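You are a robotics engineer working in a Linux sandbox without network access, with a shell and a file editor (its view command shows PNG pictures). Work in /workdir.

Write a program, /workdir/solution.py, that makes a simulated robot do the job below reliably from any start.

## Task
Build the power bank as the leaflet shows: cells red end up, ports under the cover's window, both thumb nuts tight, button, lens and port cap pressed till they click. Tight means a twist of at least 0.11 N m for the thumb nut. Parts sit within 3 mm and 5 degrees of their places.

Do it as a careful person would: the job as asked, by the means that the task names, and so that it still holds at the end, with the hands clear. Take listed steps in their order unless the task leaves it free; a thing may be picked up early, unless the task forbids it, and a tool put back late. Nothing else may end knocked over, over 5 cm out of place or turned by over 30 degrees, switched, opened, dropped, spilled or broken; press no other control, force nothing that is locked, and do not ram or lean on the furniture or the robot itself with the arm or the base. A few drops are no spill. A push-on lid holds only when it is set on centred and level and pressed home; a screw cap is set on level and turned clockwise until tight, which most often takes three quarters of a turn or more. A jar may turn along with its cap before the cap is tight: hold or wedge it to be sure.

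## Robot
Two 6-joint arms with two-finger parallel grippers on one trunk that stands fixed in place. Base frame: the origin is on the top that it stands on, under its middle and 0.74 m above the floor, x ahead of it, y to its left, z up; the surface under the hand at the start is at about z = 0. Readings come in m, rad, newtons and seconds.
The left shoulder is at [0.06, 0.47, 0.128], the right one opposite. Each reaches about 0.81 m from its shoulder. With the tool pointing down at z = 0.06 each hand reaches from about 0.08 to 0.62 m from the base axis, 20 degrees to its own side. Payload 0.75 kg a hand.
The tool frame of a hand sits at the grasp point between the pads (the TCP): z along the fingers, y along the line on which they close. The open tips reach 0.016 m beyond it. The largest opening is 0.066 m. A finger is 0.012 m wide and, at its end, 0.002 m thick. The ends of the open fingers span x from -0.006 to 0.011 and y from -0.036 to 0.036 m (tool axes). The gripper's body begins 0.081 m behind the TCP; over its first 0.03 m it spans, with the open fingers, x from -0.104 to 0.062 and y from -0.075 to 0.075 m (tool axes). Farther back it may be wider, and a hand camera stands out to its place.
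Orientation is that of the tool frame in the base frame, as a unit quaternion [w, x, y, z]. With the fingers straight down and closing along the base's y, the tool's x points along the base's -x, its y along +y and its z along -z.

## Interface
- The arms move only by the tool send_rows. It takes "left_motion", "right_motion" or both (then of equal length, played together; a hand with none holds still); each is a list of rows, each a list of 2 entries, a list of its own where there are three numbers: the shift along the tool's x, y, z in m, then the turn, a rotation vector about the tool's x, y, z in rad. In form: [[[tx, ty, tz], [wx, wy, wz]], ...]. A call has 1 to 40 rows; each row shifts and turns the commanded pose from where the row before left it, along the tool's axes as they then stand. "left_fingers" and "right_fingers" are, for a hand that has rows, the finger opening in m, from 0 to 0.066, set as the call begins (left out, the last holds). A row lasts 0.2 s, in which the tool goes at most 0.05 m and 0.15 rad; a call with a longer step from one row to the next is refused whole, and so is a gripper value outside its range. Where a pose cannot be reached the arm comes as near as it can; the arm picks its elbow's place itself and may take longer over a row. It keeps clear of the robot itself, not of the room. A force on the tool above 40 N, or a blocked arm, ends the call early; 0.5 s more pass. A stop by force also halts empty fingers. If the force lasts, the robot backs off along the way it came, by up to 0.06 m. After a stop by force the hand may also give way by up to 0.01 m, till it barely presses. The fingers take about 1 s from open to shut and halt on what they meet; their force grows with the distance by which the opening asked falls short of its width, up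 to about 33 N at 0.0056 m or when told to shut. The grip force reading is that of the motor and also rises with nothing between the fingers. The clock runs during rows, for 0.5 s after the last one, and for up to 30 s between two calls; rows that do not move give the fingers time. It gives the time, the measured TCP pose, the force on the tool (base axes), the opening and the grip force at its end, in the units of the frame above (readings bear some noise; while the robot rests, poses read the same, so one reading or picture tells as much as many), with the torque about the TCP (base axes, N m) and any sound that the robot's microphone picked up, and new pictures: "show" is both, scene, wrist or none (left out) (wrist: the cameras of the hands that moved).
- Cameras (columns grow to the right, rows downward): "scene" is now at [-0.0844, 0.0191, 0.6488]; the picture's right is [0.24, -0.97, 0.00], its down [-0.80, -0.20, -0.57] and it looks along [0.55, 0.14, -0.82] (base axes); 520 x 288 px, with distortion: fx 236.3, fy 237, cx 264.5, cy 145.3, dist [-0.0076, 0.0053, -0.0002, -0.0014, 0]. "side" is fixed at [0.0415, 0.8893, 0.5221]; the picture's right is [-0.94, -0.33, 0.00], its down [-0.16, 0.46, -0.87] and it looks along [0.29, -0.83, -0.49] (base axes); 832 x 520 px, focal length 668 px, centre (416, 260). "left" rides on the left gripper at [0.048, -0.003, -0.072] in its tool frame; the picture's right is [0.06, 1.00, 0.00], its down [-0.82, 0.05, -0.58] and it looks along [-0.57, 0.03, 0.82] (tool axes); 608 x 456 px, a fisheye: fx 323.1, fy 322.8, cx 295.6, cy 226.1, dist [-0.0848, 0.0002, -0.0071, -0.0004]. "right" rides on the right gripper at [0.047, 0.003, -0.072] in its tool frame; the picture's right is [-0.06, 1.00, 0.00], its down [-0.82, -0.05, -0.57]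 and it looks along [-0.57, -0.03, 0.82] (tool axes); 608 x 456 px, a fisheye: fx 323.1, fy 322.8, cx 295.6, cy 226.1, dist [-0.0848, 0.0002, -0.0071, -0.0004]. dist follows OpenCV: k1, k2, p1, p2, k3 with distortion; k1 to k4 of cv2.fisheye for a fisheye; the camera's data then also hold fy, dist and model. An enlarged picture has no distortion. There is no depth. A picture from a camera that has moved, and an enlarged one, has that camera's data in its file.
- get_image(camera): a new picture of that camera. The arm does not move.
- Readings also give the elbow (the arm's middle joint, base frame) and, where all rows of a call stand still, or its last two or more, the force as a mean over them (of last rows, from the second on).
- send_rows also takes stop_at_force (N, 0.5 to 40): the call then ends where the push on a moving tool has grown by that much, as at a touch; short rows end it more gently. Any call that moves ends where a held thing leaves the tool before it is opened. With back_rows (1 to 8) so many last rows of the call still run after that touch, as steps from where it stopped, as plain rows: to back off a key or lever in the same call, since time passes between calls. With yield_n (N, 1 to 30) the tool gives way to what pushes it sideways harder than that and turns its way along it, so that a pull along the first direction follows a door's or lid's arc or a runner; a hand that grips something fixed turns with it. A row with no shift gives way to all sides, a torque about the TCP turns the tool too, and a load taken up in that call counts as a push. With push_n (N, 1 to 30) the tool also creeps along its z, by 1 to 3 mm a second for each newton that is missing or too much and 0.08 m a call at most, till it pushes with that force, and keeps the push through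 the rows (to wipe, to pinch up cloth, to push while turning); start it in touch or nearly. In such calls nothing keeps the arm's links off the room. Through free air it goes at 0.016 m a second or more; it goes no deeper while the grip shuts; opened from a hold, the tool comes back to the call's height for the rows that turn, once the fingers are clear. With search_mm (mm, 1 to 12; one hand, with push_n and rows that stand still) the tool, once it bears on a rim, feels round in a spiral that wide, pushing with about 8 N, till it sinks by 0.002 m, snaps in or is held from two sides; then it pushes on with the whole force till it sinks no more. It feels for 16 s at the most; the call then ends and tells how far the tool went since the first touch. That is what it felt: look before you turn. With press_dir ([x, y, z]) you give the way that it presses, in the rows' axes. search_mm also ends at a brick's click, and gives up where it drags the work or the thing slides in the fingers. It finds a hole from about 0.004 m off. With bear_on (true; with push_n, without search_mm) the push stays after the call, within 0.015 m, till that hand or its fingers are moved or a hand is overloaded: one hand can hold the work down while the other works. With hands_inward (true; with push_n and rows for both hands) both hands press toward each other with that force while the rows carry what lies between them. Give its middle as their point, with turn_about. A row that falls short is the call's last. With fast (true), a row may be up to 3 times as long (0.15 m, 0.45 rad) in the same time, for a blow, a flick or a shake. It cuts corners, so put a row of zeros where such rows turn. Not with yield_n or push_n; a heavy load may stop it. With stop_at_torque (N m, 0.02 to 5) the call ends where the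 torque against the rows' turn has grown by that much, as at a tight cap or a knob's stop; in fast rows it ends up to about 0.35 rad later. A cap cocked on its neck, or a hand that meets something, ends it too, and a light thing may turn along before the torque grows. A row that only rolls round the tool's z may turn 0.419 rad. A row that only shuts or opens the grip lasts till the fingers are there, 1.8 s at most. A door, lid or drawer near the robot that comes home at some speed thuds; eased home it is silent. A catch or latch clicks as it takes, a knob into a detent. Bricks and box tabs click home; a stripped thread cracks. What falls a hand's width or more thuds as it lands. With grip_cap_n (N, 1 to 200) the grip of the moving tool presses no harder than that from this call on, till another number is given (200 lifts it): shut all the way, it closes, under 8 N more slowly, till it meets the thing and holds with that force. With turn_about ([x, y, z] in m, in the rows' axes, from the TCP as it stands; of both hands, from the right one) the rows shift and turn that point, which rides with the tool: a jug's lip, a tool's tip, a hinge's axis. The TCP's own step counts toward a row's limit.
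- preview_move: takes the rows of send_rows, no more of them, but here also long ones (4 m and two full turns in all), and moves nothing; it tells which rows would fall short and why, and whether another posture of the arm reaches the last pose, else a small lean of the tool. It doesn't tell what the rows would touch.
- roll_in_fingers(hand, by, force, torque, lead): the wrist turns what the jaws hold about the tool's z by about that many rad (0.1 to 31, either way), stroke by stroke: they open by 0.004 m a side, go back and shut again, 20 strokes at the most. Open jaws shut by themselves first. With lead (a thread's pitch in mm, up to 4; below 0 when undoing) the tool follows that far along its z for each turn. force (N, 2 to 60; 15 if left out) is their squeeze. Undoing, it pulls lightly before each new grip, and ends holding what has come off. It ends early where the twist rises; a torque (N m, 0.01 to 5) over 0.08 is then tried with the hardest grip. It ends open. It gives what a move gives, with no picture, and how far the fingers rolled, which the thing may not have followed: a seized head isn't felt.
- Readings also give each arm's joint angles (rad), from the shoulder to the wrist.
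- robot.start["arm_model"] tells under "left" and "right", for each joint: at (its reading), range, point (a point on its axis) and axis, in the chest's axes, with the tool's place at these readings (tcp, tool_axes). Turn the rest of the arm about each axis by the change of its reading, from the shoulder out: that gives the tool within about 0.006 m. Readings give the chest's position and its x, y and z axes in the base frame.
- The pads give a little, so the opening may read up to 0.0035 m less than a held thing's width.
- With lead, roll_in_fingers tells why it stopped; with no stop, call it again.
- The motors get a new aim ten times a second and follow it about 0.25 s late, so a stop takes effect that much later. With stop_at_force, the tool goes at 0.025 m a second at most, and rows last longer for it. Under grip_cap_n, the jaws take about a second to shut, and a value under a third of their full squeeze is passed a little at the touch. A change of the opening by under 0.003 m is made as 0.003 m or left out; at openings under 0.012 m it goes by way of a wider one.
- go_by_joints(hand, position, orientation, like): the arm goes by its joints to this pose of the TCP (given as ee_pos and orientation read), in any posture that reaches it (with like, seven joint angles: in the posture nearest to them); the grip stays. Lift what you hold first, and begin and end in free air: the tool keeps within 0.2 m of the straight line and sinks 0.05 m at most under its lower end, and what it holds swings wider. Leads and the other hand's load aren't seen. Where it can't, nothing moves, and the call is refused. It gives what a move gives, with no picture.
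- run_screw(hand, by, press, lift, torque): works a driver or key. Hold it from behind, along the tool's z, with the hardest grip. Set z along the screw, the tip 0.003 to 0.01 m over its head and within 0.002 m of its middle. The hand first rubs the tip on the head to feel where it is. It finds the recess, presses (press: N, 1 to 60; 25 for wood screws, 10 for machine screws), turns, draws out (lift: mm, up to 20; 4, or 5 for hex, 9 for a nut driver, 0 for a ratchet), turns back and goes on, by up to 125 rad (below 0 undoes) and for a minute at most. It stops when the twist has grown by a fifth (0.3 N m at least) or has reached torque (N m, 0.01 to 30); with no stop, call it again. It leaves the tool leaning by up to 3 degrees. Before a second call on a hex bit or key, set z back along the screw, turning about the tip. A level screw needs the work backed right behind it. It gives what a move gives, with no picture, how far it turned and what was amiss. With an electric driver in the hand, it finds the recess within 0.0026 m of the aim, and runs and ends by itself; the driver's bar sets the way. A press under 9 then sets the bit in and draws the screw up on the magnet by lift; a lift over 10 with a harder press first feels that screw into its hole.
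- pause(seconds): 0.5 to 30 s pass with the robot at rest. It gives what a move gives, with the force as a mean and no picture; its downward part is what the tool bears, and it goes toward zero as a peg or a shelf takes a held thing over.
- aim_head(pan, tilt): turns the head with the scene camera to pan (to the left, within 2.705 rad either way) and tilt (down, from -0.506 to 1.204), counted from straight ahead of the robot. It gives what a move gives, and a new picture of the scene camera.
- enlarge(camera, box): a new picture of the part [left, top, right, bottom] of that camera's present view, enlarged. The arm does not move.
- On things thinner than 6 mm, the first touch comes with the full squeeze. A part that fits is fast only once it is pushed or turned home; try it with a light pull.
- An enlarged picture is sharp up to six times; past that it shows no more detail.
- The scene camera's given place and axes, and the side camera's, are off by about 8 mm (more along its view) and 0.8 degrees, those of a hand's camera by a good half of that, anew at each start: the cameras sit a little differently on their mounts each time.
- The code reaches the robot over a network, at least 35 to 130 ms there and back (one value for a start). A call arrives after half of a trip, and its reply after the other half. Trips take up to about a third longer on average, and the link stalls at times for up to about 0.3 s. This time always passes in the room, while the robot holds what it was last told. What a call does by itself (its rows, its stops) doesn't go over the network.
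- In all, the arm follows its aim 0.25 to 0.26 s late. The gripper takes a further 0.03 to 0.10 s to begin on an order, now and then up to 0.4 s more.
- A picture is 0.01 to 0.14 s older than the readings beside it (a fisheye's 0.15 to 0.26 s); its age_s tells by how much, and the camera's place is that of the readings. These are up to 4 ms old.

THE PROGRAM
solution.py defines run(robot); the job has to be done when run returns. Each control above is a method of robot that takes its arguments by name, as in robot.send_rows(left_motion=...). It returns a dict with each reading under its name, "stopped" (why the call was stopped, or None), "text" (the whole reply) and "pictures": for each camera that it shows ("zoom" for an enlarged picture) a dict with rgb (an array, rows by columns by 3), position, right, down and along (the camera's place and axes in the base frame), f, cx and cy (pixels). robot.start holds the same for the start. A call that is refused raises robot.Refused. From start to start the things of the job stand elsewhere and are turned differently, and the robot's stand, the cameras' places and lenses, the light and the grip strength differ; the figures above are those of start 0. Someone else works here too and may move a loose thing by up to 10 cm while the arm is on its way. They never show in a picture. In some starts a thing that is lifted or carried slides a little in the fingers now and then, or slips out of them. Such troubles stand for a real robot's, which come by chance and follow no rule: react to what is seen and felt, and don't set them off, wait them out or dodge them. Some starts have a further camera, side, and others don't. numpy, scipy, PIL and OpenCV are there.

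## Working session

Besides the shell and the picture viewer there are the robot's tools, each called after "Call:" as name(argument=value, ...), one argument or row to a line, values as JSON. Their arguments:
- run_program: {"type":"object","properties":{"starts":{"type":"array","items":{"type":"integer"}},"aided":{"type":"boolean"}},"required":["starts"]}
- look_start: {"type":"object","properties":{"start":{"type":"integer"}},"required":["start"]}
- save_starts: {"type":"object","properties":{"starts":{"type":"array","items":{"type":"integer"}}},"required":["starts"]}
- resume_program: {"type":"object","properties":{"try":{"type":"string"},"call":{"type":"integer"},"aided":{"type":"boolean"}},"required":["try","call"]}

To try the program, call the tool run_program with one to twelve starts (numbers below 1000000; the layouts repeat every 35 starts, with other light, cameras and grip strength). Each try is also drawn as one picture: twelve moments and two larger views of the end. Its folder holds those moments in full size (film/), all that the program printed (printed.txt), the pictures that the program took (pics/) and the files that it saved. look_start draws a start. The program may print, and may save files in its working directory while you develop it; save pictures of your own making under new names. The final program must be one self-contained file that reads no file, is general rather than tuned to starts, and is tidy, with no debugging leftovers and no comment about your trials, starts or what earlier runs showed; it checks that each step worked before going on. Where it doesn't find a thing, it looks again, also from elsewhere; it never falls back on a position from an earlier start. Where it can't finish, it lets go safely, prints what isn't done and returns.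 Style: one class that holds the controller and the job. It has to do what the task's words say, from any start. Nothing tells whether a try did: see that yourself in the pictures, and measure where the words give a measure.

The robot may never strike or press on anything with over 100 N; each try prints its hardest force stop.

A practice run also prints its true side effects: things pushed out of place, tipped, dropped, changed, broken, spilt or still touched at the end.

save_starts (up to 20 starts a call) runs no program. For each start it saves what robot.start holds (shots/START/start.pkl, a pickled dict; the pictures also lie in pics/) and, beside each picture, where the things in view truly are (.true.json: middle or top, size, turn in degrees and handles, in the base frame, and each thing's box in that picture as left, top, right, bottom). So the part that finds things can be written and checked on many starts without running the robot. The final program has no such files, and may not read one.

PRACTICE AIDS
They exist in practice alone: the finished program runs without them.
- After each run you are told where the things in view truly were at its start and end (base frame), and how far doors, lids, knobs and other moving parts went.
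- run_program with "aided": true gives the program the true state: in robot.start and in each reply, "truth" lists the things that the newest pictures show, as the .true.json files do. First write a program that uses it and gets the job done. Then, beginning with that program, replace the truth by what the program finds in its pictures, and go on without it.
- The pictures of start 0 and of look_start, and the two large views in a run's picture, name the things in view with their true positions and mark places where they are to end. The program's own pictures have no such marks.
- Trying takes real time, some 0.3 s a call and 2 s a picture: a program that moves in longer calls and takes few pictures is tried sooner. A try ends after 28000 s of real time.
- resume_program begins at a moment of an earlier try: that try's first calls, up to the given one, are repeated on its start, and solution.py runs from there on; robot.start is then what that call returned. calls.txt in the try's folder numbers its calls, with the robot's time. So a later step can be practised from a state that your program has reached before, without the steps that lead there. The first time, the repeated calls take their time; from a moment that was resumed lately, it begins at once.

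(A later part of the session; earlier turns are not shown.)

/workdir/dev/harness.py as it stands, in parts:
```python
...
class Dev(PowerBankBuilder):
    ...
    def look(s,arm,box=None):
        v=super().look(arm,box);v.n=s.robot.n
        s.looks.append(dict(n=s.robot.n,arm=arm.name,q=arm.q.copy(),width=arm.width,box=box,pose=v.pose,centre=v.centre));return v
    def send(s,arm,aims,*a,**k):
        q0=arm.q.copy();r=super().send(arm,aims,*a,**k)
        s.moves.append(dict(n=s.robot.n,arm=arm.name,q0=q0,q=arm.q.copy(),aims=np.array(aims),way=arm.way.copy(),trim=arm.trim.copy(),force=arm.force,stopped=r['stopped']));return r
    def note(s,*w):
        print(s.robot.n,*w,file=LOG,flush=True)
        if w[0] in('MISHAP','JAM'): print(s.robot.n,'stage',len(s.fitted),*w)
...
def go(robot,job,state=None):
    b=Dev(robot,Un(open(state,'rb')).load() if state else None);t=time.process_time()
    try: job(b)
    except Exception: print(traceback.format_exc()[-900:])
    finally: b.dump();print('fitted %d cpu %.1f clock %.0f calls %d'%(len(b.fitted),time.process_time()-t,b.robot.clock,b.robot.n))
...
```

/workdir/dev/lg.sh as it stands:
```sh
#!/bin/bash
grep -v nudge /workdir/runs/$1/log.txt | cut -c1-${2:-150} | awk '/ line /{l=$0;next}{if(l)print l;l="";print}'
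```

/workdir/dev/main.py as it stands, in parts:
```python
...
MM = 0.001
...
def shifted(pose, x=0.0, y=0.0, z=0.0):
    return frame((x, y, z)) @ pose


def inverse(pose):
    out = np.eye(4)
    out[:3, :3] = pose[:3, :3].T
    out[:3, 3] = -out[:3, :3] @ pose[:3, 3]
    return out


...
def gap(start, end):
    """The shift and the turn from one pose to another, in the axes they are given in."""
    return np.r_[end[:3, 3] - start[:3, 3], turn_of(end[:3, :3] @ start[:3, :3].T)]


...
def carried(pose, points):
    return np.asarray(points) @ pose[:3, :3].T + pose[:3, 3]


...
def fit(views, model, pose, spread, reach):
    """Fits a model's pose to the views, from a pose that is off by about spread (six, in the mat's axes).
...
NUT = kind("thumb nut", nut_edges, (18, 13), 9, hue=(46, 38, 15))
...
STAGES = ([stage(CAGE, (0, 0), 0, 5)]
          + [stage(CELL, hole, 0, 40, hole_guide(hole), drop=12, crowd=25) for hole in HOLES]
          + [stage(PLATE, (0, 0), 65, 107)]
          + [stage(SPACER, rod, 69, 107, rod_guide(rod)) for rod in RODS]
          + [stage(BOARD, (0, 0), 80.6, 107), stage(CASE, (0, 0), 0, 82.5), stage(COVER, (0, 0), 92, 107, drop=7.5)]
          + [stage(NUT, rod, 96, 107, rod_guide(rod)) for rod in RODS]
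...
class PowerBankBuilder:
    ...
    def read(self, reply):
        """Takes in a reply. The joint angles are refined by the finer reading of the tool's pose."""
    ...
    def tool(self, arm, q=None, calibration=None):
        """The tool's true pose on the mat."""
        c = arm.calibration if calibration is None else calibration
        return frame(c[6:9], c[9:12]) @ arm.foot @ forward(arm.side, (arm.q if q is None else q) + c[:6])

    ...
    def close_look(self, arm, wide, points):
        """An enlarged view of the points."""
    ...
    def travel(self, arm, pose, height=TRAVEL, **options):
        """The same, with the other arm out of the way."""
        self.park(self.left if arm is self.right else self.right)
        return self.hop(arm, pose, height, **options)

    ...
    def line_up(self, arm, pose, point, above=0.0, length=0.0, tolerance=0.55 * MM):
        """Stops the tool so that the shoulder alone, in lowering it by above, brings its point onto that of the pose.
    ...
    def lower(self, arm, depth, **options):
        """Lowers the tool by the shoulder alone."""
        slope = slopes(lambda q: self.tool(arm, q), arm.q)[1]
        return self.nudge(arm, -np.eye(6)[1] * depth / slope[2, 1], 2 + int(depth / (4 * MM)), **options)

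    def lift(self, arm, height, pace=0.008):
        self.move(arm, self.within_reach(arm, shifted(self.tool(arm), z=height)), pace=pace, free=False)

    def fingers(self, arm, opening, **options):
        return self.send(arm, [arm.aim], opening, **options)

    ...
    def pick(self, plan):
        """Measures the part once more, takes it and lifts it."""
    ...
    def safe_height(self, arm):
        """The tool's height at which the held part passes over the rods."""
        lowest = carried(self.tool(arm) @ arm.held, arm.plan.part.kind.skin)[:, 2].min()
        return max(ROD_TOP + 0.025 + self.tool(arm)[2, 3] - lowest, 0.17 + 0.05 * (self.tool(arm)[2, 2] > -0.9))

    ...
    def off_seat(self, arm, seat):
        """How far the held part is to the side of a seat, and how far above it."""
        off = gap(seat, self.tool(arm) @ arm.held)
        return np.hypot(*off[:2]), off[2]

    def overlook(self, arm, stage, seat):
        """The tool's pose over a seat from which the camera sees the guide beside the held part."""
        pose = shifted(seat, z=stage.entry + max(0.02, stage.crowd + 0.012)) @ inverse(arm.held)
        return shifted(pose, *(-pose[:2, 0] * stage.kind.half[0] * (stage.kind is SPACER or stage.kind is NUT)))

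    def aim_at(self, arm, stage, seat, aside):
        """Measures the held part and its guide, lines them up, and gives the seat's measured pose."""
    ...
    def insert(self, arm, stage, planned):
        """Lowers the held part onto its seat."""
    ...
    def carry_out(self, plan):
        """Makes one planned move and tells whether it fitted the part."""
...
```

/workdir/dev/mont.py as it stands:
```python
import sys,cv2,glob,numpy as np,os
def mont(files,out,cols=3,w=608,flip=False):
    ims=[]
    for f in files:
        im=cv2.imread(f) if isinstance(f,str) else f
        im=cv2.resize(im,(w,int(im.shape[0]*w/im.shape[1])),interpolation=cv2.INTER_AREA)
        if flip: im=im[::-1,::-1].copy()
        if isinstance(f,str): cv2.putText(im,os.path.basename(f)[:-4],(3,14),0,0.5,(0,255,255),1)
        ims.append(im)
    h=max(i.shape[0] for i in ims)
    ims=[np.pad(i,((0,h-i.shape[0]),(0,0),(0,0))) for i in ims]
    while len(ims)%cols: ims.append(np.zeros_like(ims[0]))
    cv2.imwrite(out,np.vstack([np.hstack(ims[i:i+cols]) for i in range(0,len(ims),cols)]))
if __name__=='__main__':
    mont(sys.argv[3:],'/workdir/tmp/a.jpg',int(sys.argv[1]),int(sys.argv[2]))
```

```bash
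cd /workdir; awk '$1>=637 && $1<=646' runs/030_start0/log.txt | cut -c1-170; cd dev; python3 - <<'E'
from off import *
# drift in the last lowering of every insertion
for d in('027_start0','027_start12','027_start18'):
    L=open('/workdir/runs/'+d+'/log.txt').read().split('\n');out=[]
    for i,l in enumerate(L):
        if ' in [' in l: out.append(np.array(L[i-1].split('[')[2].strip(' ]').split(),float))
    out=np.array(out);print(d,'mean',out.mean(0),'sd',out.std(0))
E
```

```text
637 guide [ 0.49 -0.34  0.02  0.    0.   -2.52] 1.0 24
639    nudge [0. 0. 0. 0. 0. 0.] [ 0.08 -0.63  1.15 -2.44 -8.41  3.5 ]
639 line 0 [ 1.58 -0.93 -0.  ] -2.0
640    nudge [ 0.   -5.83  0.    2.11  8.11  0.  ] [-3.17 -7.36 -0.04  2.35  7.04 -3.87]
640 line 1 [ 0.93  0.58 -0.  ] 0.6
641    nudge [0.   0.   0.   5.02 1.16 0.  ] [ 0.51 -0.68  0.52  2.66  4.2   2.15]
641 line 2 [-0.36  0.81  0.01] 0.6
642    nudge [ 0.    0.    0.    1.52 -3.76  0.  ] [-0.02  0.72 -0.45  2.89 -4.16  3.63]
642 line 3 [-0.03 -0.35  0.03] 0.5
643    nudge [ 0.   21.45  0.    0.    0.    0.  ] [ 0.38 15.12  0.96 -0.43 -6.89  0.65]
643 low [ 0.82 -1.23 10.94 -7.79  0.23  6.43] [-7.3  5.6  5.2]
644    nudge [0.   8.51 0.   0.   0.   0.  ] [-0.35  0.64 -0.76  0.79  1.62 -0.17]
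644 low [ 0.7  -1.17 10.93 -7.27  1.83  6.83] [-2.8  2.9  7.1]
645    nudge [0.   8.51 0.   0.   0.   0.  ] [ 0.14  0.1  -0.13  0.07 -0.09  0.04]
645 low [ 0.7  -1.26 10.94 -7.4   1.8   6.75] [-5.2  5.6  5.7]
646    nudge [0.   8.51 0.   0.   0.   0.  ] [ 0.    0.2  -0.31 -0.01  0.28  0.  ]
646 low [ 0.72 -1.28 10.95 -7.28  1.92  6.74] [-2.6  1.9  8. ]
027_start0 mean [ 0.27 28.38  0.88 -1.46 -2.3   1.12] sd [0.43 4.02 0.65 1.64 1.43 1.32]
027_start12 mean [-0.03 26.09  0.05 -0.04 -2.13 -0.37] sd [0.58 3.71 1.62 2.13 2.63 1.83]
027_start18 mean [-0.28 28.06 -0.37  0.15 -1.26 -0.26] sd [0.69 3.75 0.52 1.59 2.05 3.15]
```

```bash
cd /workdir; cat > solution.py <<'E'
import sys; sys.path.insert(0,'/workdir/dev')
from harness import *
def job(b):
    st=STAGES[15];L=b.left
    plan=b.plan(st)
    while plan.stage is None: b.carry_out(plan);plan=b.plan(st)
    b.pick(plan);seat=plan.end
    b.travel(L,b.overlook(L,st,seat),b.safe_height(L))
    seat=b.aim_at(L,st,seat,(0,0));mouth=shifted(seat,z=st.entry)
    for k,a in enumerate([(0,0),(.8,0),(-.8,0),(0,.8),(0,-.8),(0,0),(0,0),(0,0)]):
        if k: b.lift(L,.004+st.entry-b.off_seat(L,seat)[1]);b.line_up(L,shifted(mouth,a[0]*MM,a[1]*MM)@inverse(L.held),L.held[:3,3],.003)
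        for i in range(5):
            b.lower(L,.002);b.note('low',a,1000*gap(seat,b.tool(L)@L.held)[:3],L.force)
            if b.off_seat(L,seat)[1]<.0075: break
        if k>4 and b.off_seat(L,seat)[1]<.0075: break
    L.held=None
    def roll(to):
        aim=L.aim.copy();aim[5]=to;r=b.send(L,list(np.linspace(L.aim,aim,5)[1:]));b.note('roll %.2f'%to,'tcp',1000*(b.tool(L)[:3,3]-seat[:3,3]),L.force,r['left_ft_torque'],'lag %.1f'%(1000*(L.aim[5]-L.q[5])),L.width,r['left_grasp_force']);return r
    def see():
        w=b.look(L);v=b.close_look(L,w,carried(shifted(seat,z=.003),NUT.skin*1.5));f=max((fit([v],NUT.edges,shifted(seat,z=z),(.0005,.0005,.004,.01,.01,.01),.002) for z in(0,.003,.006)),key=lambda f:f.share);b.note('nut',1000*gap(seat,f.pose)[:3],round(f.share,2));b.fits.append((b.robot.n,NUT.name,f.pose,v.pose))
    b.fingers(L,0,grip_cap_n=8)
    for k in range(7):
        for to in(0,-2.7):
            if to<L.aim[5]-.3: roll(to)
        b.fingers(L,.026);see()
        roll(2.7);b.fingers(L,0,grip_cap_n=8)
    b.fingers(L,.026);b.lift(L,.04)
def run(robot): go(robot,job,'/workdir/runs/027_start0/ck_15.pkl')
E
```

```text
(no output)
```

Call:
resume_program(
  try="027_start0",
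  call=600,
)

```text
start 0: the program ran to its end; ended at 1142 s after 149 calls; force stops 0; side effects: none; picture: runs/031_start0/film.png
truly, at the start (base frame, m): cell cage middle [0.456, 0.183, 0.028], turned -122.0 degrees; cell middle [0.264, 0.478, 0.041], turned 172.0 degrees; cell middle [0.248, 0.39, 0.041], turned -90.0 degrees; cell middle [0.248, 0.34, 0.041], turned -90.0 degrees; cell middle [0.248, 0.29, 0.041], turned -90.0 degrees; cell middle [0.3, 0.44, 0.041], turned -90.0 degrees; cell middle [0.3, 0.39, 0.041], turned -90.0 degrees; cell middle [0.3, 0.34, 0.041], turned -90.0 degrees; cell middle [0.3, 0.29, 0.041], turned -90.0 degrees; contact plate middle [0.251, 0.01, 0.022], turned -90.0 degrees; spacer middle [0.325, -0.149, 0.006], turned -97.0 degrees; spacer middle [0.215, -0.084, 0.014], turned 175.0 degrees; charger board middle [0.331, 0.01, 0.026], turned -90.0 degrees; orange case middle [0.413, 0.405, 0.054], turned -90.0 degrees; top cover middle [0.418, 0.01, 0.026], turned -90.0 degrees; thumb nut middle [0.241, -0.15, 0.009], turned -64.0 degrees
truly, at the end (base frame, m): charger board middle [0.309, 0.169, 0.103], turned -89.0 degrees; orange case middle [0.309, 0.17, 0.062], turned -90.0 degrees; top cover middle [0.309, 0.169, 0.113], turned -89.0 degrees; thumb nut middle [0.241, -0.15, 0.009], turned -64.0 degrees; thumb nut middle [0.308, 0.221, 0.12], turned 53.0 degrees; button cap middle [0.431, -0.092, 0.014], turned -90.0 degrees; torch lens middle [0.431, 0.108, 0.014], turned -90.0 degrees; port cap middle [0.376, 0.161, 0.016], turned 149.0 degrees; foot plate middle [0.309, 0.169, 0.065], turned -89.0 degrees; power bank work board middle [0.343, 0.17, 0.012], turned -90.0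 degrees; small flat plug middle [0.366, -0.432, 0.004], turned -90.0 degrees; white charging lead middle [0.267, -0.458, 0.002]; wide plug middle [0.367, -0.36, 0.005], turned -90.0 degrees; wide plug middle [0.367, -0.484, 0.005], turned -90.0 degrees; black charging lead middle [0.267, -0.334, 0.002]; round pin plug middle [0.37, -0.308, 0.005], turned -90.0 degrees
fitted 15 cpu 13.6 clock 1142 calls 749
```

```bash
cd /workdir; dev/lg.sh 031_start0 130 | tail -n +16
```

```text
635 held thumb nut [-0.35  0.68  0.26 14.74 14.82  0.02] 0.98 from plan [ 0.24  0.63  1.84 20.9  -0.01 -0.  ]
636 guide [ 0.66 -0.4   0.02  0.    0.   -3.42] 1.0 24
639 line 1 [ 0.3  -0.1   0.02] -1.2
640 low (0, 0) [ 0.33 -0.07 13.82] [-1.7  2.2  2.9]
641 low (0, 0) [ 0.38 -0.03 12.83] [-0.6  0.4  3.8]
642 low (0, 0) [ 0.3   0.06 11.19] [-5.2  5.  -1.3]
643 low (0, 0) [0.28 0.01 9.98] [-2.6  3.5  1.6]
644 low (0, 0) [0.15 0.04 9.69] [-3.3  2.1  5. ]
650 line 3 [-0.37  0.29 -0.01] -0.7
651 low (0.8, 0) [ 0.3   0.58 11.18] [-2.7  2.2  2.8]
652 low (0.8, 0) [0.08 0.63 9.55] [-2.7  3.   1.3]
653 low (0.8, 0) [0.   0.62 7.88] [-1.9  1.8  2.6]
654 low (0.8, 0) [-0.29  0.54  6.31] [-0.5  1.5  3. ]
658 line 1 [ 0.07  0.15 -0.02] -0.7
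659 low (-0.8, 0) [-0.65  0.05 10.75] [-2.8  1.9  1.4]
660 low (-0.8, 0) [-0.82  0.26  8.65] [-1.6  1.4  3.4]
661 low (-0.8, 0) [-0.73  0.35  6.25] [-5.   4.5 -0.4]
668 line 4 [ 0.03 -0.01  0.03] -0.4
669 low (0, 0.8) [ 0.13  0.46 10.7 ] [-3.5  4.   1.3]
670 low (0, 0.8) [0.24 0.18 9.38] [-3.4  2.6  2.9]
671 low (0, 0.8) [0.21 0.2  9.06] [-4.6  3.8  6. ]
672 low (0, 0.8) [0.25 0.25 7.23] [-2.   1.1  3.6]
677 line 2 [-0.17 -0.32 -0.04] -0.1
678 low (0, -0.8) [ 0.38 -1.11 11.49] [-0.6  0.6  5.2]
679 low (0, -0.8) [ 0.34 -0.73 10.35] [-5.3  5.5  4.1]
680 low (0, -0.8) [ 0.36 -0.62 10.05] [-3.6  4.5  6.3]
681 low (0, -0.8) [ 0.32 -0.42  9.84] [-4.1  4.2  6.5]
682 low (0, -0.8) [ 0.37 -0.47  9.69] [-4.   4.   6.7]
689 line 4 [0.02 0.59 0.02] -0.1
690 low (0, 0) [ 0.15  0.34 10.75] [-2.8  3.1  2.2]
691 low (0, 0) [0.46 0.23 7.24] [-3.6  3.1  0.6]
693 roll -2.70 tcp [ 0.33  0.21 25.65] [-2.3  2.4 -0.5] [-0.09, 0.07, 0.08] lag -7.4 0.0171 8.8
697 nut [ 1.03 -0.15  6.11] 0.92
698 roll 2.70 tcp [ 1.21 -0.53 25.07] [-2.7  4.2 -1.4] [-0.27, -0.26, -0.03] lag 13.6 0.0262 0.0
700 roll 0.00 tcp [ 0.21  0.98 24.8 ] [-4.6  5.8  0.5] [-0.24, -0.06, 0.08] lag -0.2 0.0171 7.0
701 roll -2.70 tcp [ 0.8   0.02 24.69] [-1.7  1.6  0.7] [0.27, 0.24, 0.05] lag -2.6 0.0171 7.2
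705 nut [0.82 0.07 5.65] 0.9
706 roll 2.70 tcp [ 1.13 -0.51 24.03] [ 0.7 -1.   2.5] [0.14, 0.25, 0.01] lag 15.0 0.0258 0.1
708 roll 0.00 tcp [ 0.43  0.94 23.89] [-4.6  5.6  0.3] [-0.12, -0.08, 0.09] lag 0.0 0.0175 8.9
709 roll -2.70 tcp [ 0.92  0.09 23.71] [-0.8  1.5 -0.5] [0.16, 0.09, 0.04] lag -3.5 0.0171 7.7
713 nut [ 0.99 -0.17  4.58] 0.95
714 roll 2.70 tcp [ 1.06 -0.18 23.45] [ 2.8 -1.2  2.1] [0.03, 0.2, -0.04] lag 14.2 0.0262 0.1
716 roll 0.00 tcp [ 0.46  0.46 23.06] [0.6 0.5 0.8] [-0.16, -0.09, 0.06] lag -0.3 0.0175 8.4
717 roll -2.70 tcp [ 0.72  0.   22.96] [-4.7  2.5  0.1] [-0.03, -0.11, 0.02] lag -2.6 0.0175 8.5
721 nut [ 0.6  -0.09  4.32] 0.88
722 roll 2.70 tcp [ 1.14 -0.52 23.31] [-0.2  1.2 -0.6] [-0.14, -0.03, 0.02] lag 13.7 0.0262 0.0
724 roll 0.00 tcp [ 0.65  0.87 23.02] [-7.4  5.2  0.4] [-0.19, -0.29, 0.01] lag 0.3 0.0175 8.2
725 roll -2.70 tcp [ 0.82 -0.1  22.79] [-3.8  2.2  0.4] [-0.03, -0.17, 0.0] lag -0.5 0.0175 8.3
729 nut [ 0.84 -0.19  4.5 ] 0.8
730 roll 2.70 tcp [ 0.76 -0.59 23.22] [ 2.3 -4.1  1.9] [0.24, 0.18, -0.04] lag 13.7 0.0262 0.0
732 roll 0.00 tcp [ 0.64  0.7  23.11] [-2.5  3.6  0.2] [-0.15, -0.27, 0.03] lag -3.1 0.0171 5.7
733 roll -2.70 tcp [ 0.8  -0.23 22.73] [-0.4  1.7  0. ] [0.04, -0.03, 0.06] lag -5.4 0.0171 5.6
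737 nut [ 0.65 -0.41  3.8 ] 0.85
738 roll 2.70 tcp [ 0.88 -0.39 22.99] [ 0.  -0.1 -1. ] [-0.13, -0.02, 0.0] lag 11.4 0.0262 0.2
740 roll 0.00 tcp [ 0.93  0.79 22.72] [-5.8  5.3 -0.1] [-0.15, -0.31, 0.03] lag -1.7 0.0171 7.6
741 roll -2.70 tcp [ 0.67 -0.25 22.46] [-3.2  2.6  0. ] [-0.01, -0.11, 0.02] lag -3.3 0.0171 8.3
745 nut [ 0.77 -0.24  3.27] 0.83
746 roll 2.70 tcp [ 1.38 -0.48 23.05] [ 2.  -2.5  1.9] [0.3, 0.21, -0.05] lag 13.8 0.0258 0.1
```

```bash
cd /workdir; ls; cat solution.py; cat dev/harness.py; wc -l src/*.py
```

```text
dev
pics
runs
shots
solution.py
src
start0
tmp
import sys; sys.path.insert(0,'/workdir/dev')
from harness import *
def job(b):
    st=STAGES[15];L=b.left
    plan=b.plan(st)
    while plan.stage is None: b.carry_out(plan);plan=b.plan(st)
    b.pick(plan);seat=plan.end
    b.travel(L,b.overlook(L,st,seat),b.safe_height(L))
    seat=b.aim_at(L,st,seat,(0,0));mouth=shifted(seat,z=st.entry)
    for k,a in enumerate([(0,0),(.8,0),(-.8,0),(0,.8),(0,-.8),(0,0),(0,0),(0,0)]):
        if k: b.lift(L,.004+st.entry-b.off_seat(L,seat)[1]);b.line_up(L,shifted(mouth,a[0]*MM,a[1]*MM)@inverse(L.held),L.held[:3,3],.003)
        for i in range(5):
            b.lower(L,.002);b.note('low',a,1000*gap(seat,b.tool(L)@L.held)[:3],L.force)
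            if b.off_seat(L,seat)[1]<.0075: break
        if k>4 and b.off_seat(L,seat)[1]<.0075: break
    L.held=None
    def roll(to):
        aim=L.aim.copy();aim[5]=to;r=b.send(L,list(np.linspace(L.aim,aim,5)[1:]));b.note('roll %.2f'%to,'tcp',1000*(b.tool(L)[:3,3]-seat[:3,3]),L.force,r['left_ft_torque'],'lag %.1f'%(1000*(L.aim[5]-L.q[5])),L.width,r['left_grasp_force']);return r
    def see():
        w=b.look(L);v=b.close_look(L,w,carried(shifted(seat,z=.003),NUT.skin*1.5));f=max((fit([v],NUT.edges,shifted(seat,z=z),(.0005,.0005,.004,.01,.01,.01),.002) for z in(0,.003,.006)),key=lambda f:f.share);b.note('nut',1000*gap(seat,f.pose)[:3],round(f.share,2));b.fits.append((b.robot.n,NUT.name,f.pose,v.pose))
    b.fingers(L,0,grip_cap_n=8)
    for k in range(7):
        for to in(0,-2.7):
            if to<L.aim[5]-.3: roll(to)
        b.fingers(L,.026);see()
        roll(2.7);b.fingers(L,0,grip_cap_n=8)
    b.fingers(L,.026);b.lift(L,.04)
def run(robot): go(robot,job,'/workdir/runs/027_start0/ck_15.pkl')
import os;os.environ["OMP_NUM_THREADS"]=os.environ["OPENBLAS_NUM_THREADS"]="1"
import pickle,time,sys,traceback,os
import main
from main import *
np.set_printoptions(precision=2,suppress=True,linewidth=200)
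KINDS={k.name:k for k in vars(main).values() if isinstance(k,SimpleNamespace) and hasattr(k,'edges')}
class Pk(pickle.Pickler):
    def persistent_id(s,o): return None if not isinstance(o,SimpleNamespace) else o.name if hasattr(o,'edges') else [x is o for x in STAGES].index(True) if hasattr(o,'entry') else None
class Un(pickle.Unpickler):
    def persistent_load(s,n): return KINDS[n] if n in KINDS else STAGES[n]
LOG=sys.stdout if os.getcwd() in('/workdir','/workdir/dev') else open('log.txt','w')
class Proxy:
    def __init__(s,robot,n=0): s._r=robot;s.n=n;s.start=robot.start;s.Refused=robot.Refused;s.log=[];s.last=robot.start;s.clock=robot.start.get('clock',0)
    def __getattr__(s,name):
        f=getattr(s._r,name)
        def call(**k):
            s.n+=1
            try: r=f(**k)
            except s._r.Refused as e: print('REFUSED',s.n,name,e);raise
            s.log.append((s.n,name,k,{a:b for a,b in r.items() if a!='pictures'}))
            if 'clock' in r: s.last=r;s.clock=r['clock']
            if r['stopped']: print('  [%d] stopped: %s'%(s.n,r['stopped'][:150]),file=LOG)
            odd={a:b for a,b in r.items() if 'sound' in a or 'heard' in a}
            if odd or name in('roll_in_fingers',) or 'push_n' in k: print(s.n,'TEXT',odd,' | '.join(l for l in r['text'].split('\n') if not l.startswith(('left_','right_','chest','head pan'))),file=LOG)
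            return r
        return call
class Dev(PowerBankBuilder):
    def __init__(s,robot,state=None):
        s.looks=[];s.moves=[];s.fits=[]
        if state is None: super().__init__(Proxy(robot))
        else:
            n,d=state;s.__dict__.update(d);s.robot=Proxy(robot,n)
    def look(s,arm,box=None):
        v=super().look(arm,box);v.n=s.robot.n
        s.looks.append(dict(n=s.robot.n,arm=arm.name,q=arm.q.copy(),width=arm.width,box=box,pose=v.pose,centre=v.centre));return v
    def send(s,arm,aims,*a,**k):
        q0=arm.q.copy();r=super().send(arm,aims,*a,**k)
        s.moves.append(dict(n=s.robot.n,arm=arm.name,q0=q0,q=arm.q.copy(),aims=np.array(aims),way=arm.way.copy(),trim=arm.trim.copy(),force=arm.force,stopped=r['stopped']));return r
    def note(s,*w):
        print(s.robot.n,*w,file=LOG,flush=True)
        if w[0] in('MISHAP','JAM'): print(s.robot.n,'stage',len(s.fitted),*w)
    def complete(s,stage):
        super().complete(stage);s.checkpoint(str(len(s.fitted)));s.dump()
    def checkpoint(s,name):
        d={k:v for k,v in s.__dict__.items() if k not in('robot','looks','moves','fits')}
        Pk(open(f'ck_{name}.pkl','wb')).dump((s.robot.n,d));print(f'== {name}: call {s.robot.n} clock {s.robot.clock:.0f} cpu {time.process_time():.0f}',file=LOG,flush=True)
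    def dump(s):
        Pk(open('dev.pkl','wb')).dump(dict(looks=s.looks,moves=s.moves,fits=s.fits,arms=s.arms,calls=s.robot.log,parts=getattr(s,'parts',[])))
def go(robot,job,state=None):
    b=Dev(robot,Un(open(state,'rb')).load() if state else None);t=time.process_time()
    try: job(b)
    except Exception: print(traceback.format_exc()[-900:])
    finally: b.dump();print('fitted %d cpu %.1f clock %.0f calls %d'%(len(b.fitted),time.process_time()-t,b.robot.clock,b.robot.n))
def peek(b,arm,target,size,yaw,lean,dist,ang=15,tip=0):
    T=tool_pose((0,0,0),yaw*DEG,lean*DEG,tip*DEG);local=np.array([.048-dist*np.sin(ang*DEG),0,-.072+dist*np.cos(ang*DEG)])
    T[:3,3]=np.array(target)-T[:3,:3]@local;T=b.within_reach(arm,T)
    if np.linalg.norm(T[:2,3]-b.tool(arm)[:2,3])>.1 or abs(b.joints(arm,T)-arm.q)[5]>.5: b.travel(arm,T,height=.17)
    else: b.move(arm,T)
    w=b.look(arm);pts=np.array(target)+np.array([(x,y,z) for x in(-1,1) for y in(-1,1) for z in(-1,1)])*size
    return w,b.close_look(arm,w,pts)

def P(kind,x,y,z,yaw=0): return SimpleNamespace(kind=kind,sure=True,pose=frame((x,y,z),(0,0,yaw*DEG)))
  438 src/a_geom.py
  298 src/b_kit.py
  303 src/c_ctl.py
   71 src/d_find.py
  120 src/e_plan.py
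  259 src/f_hand.py
 1489 total
```

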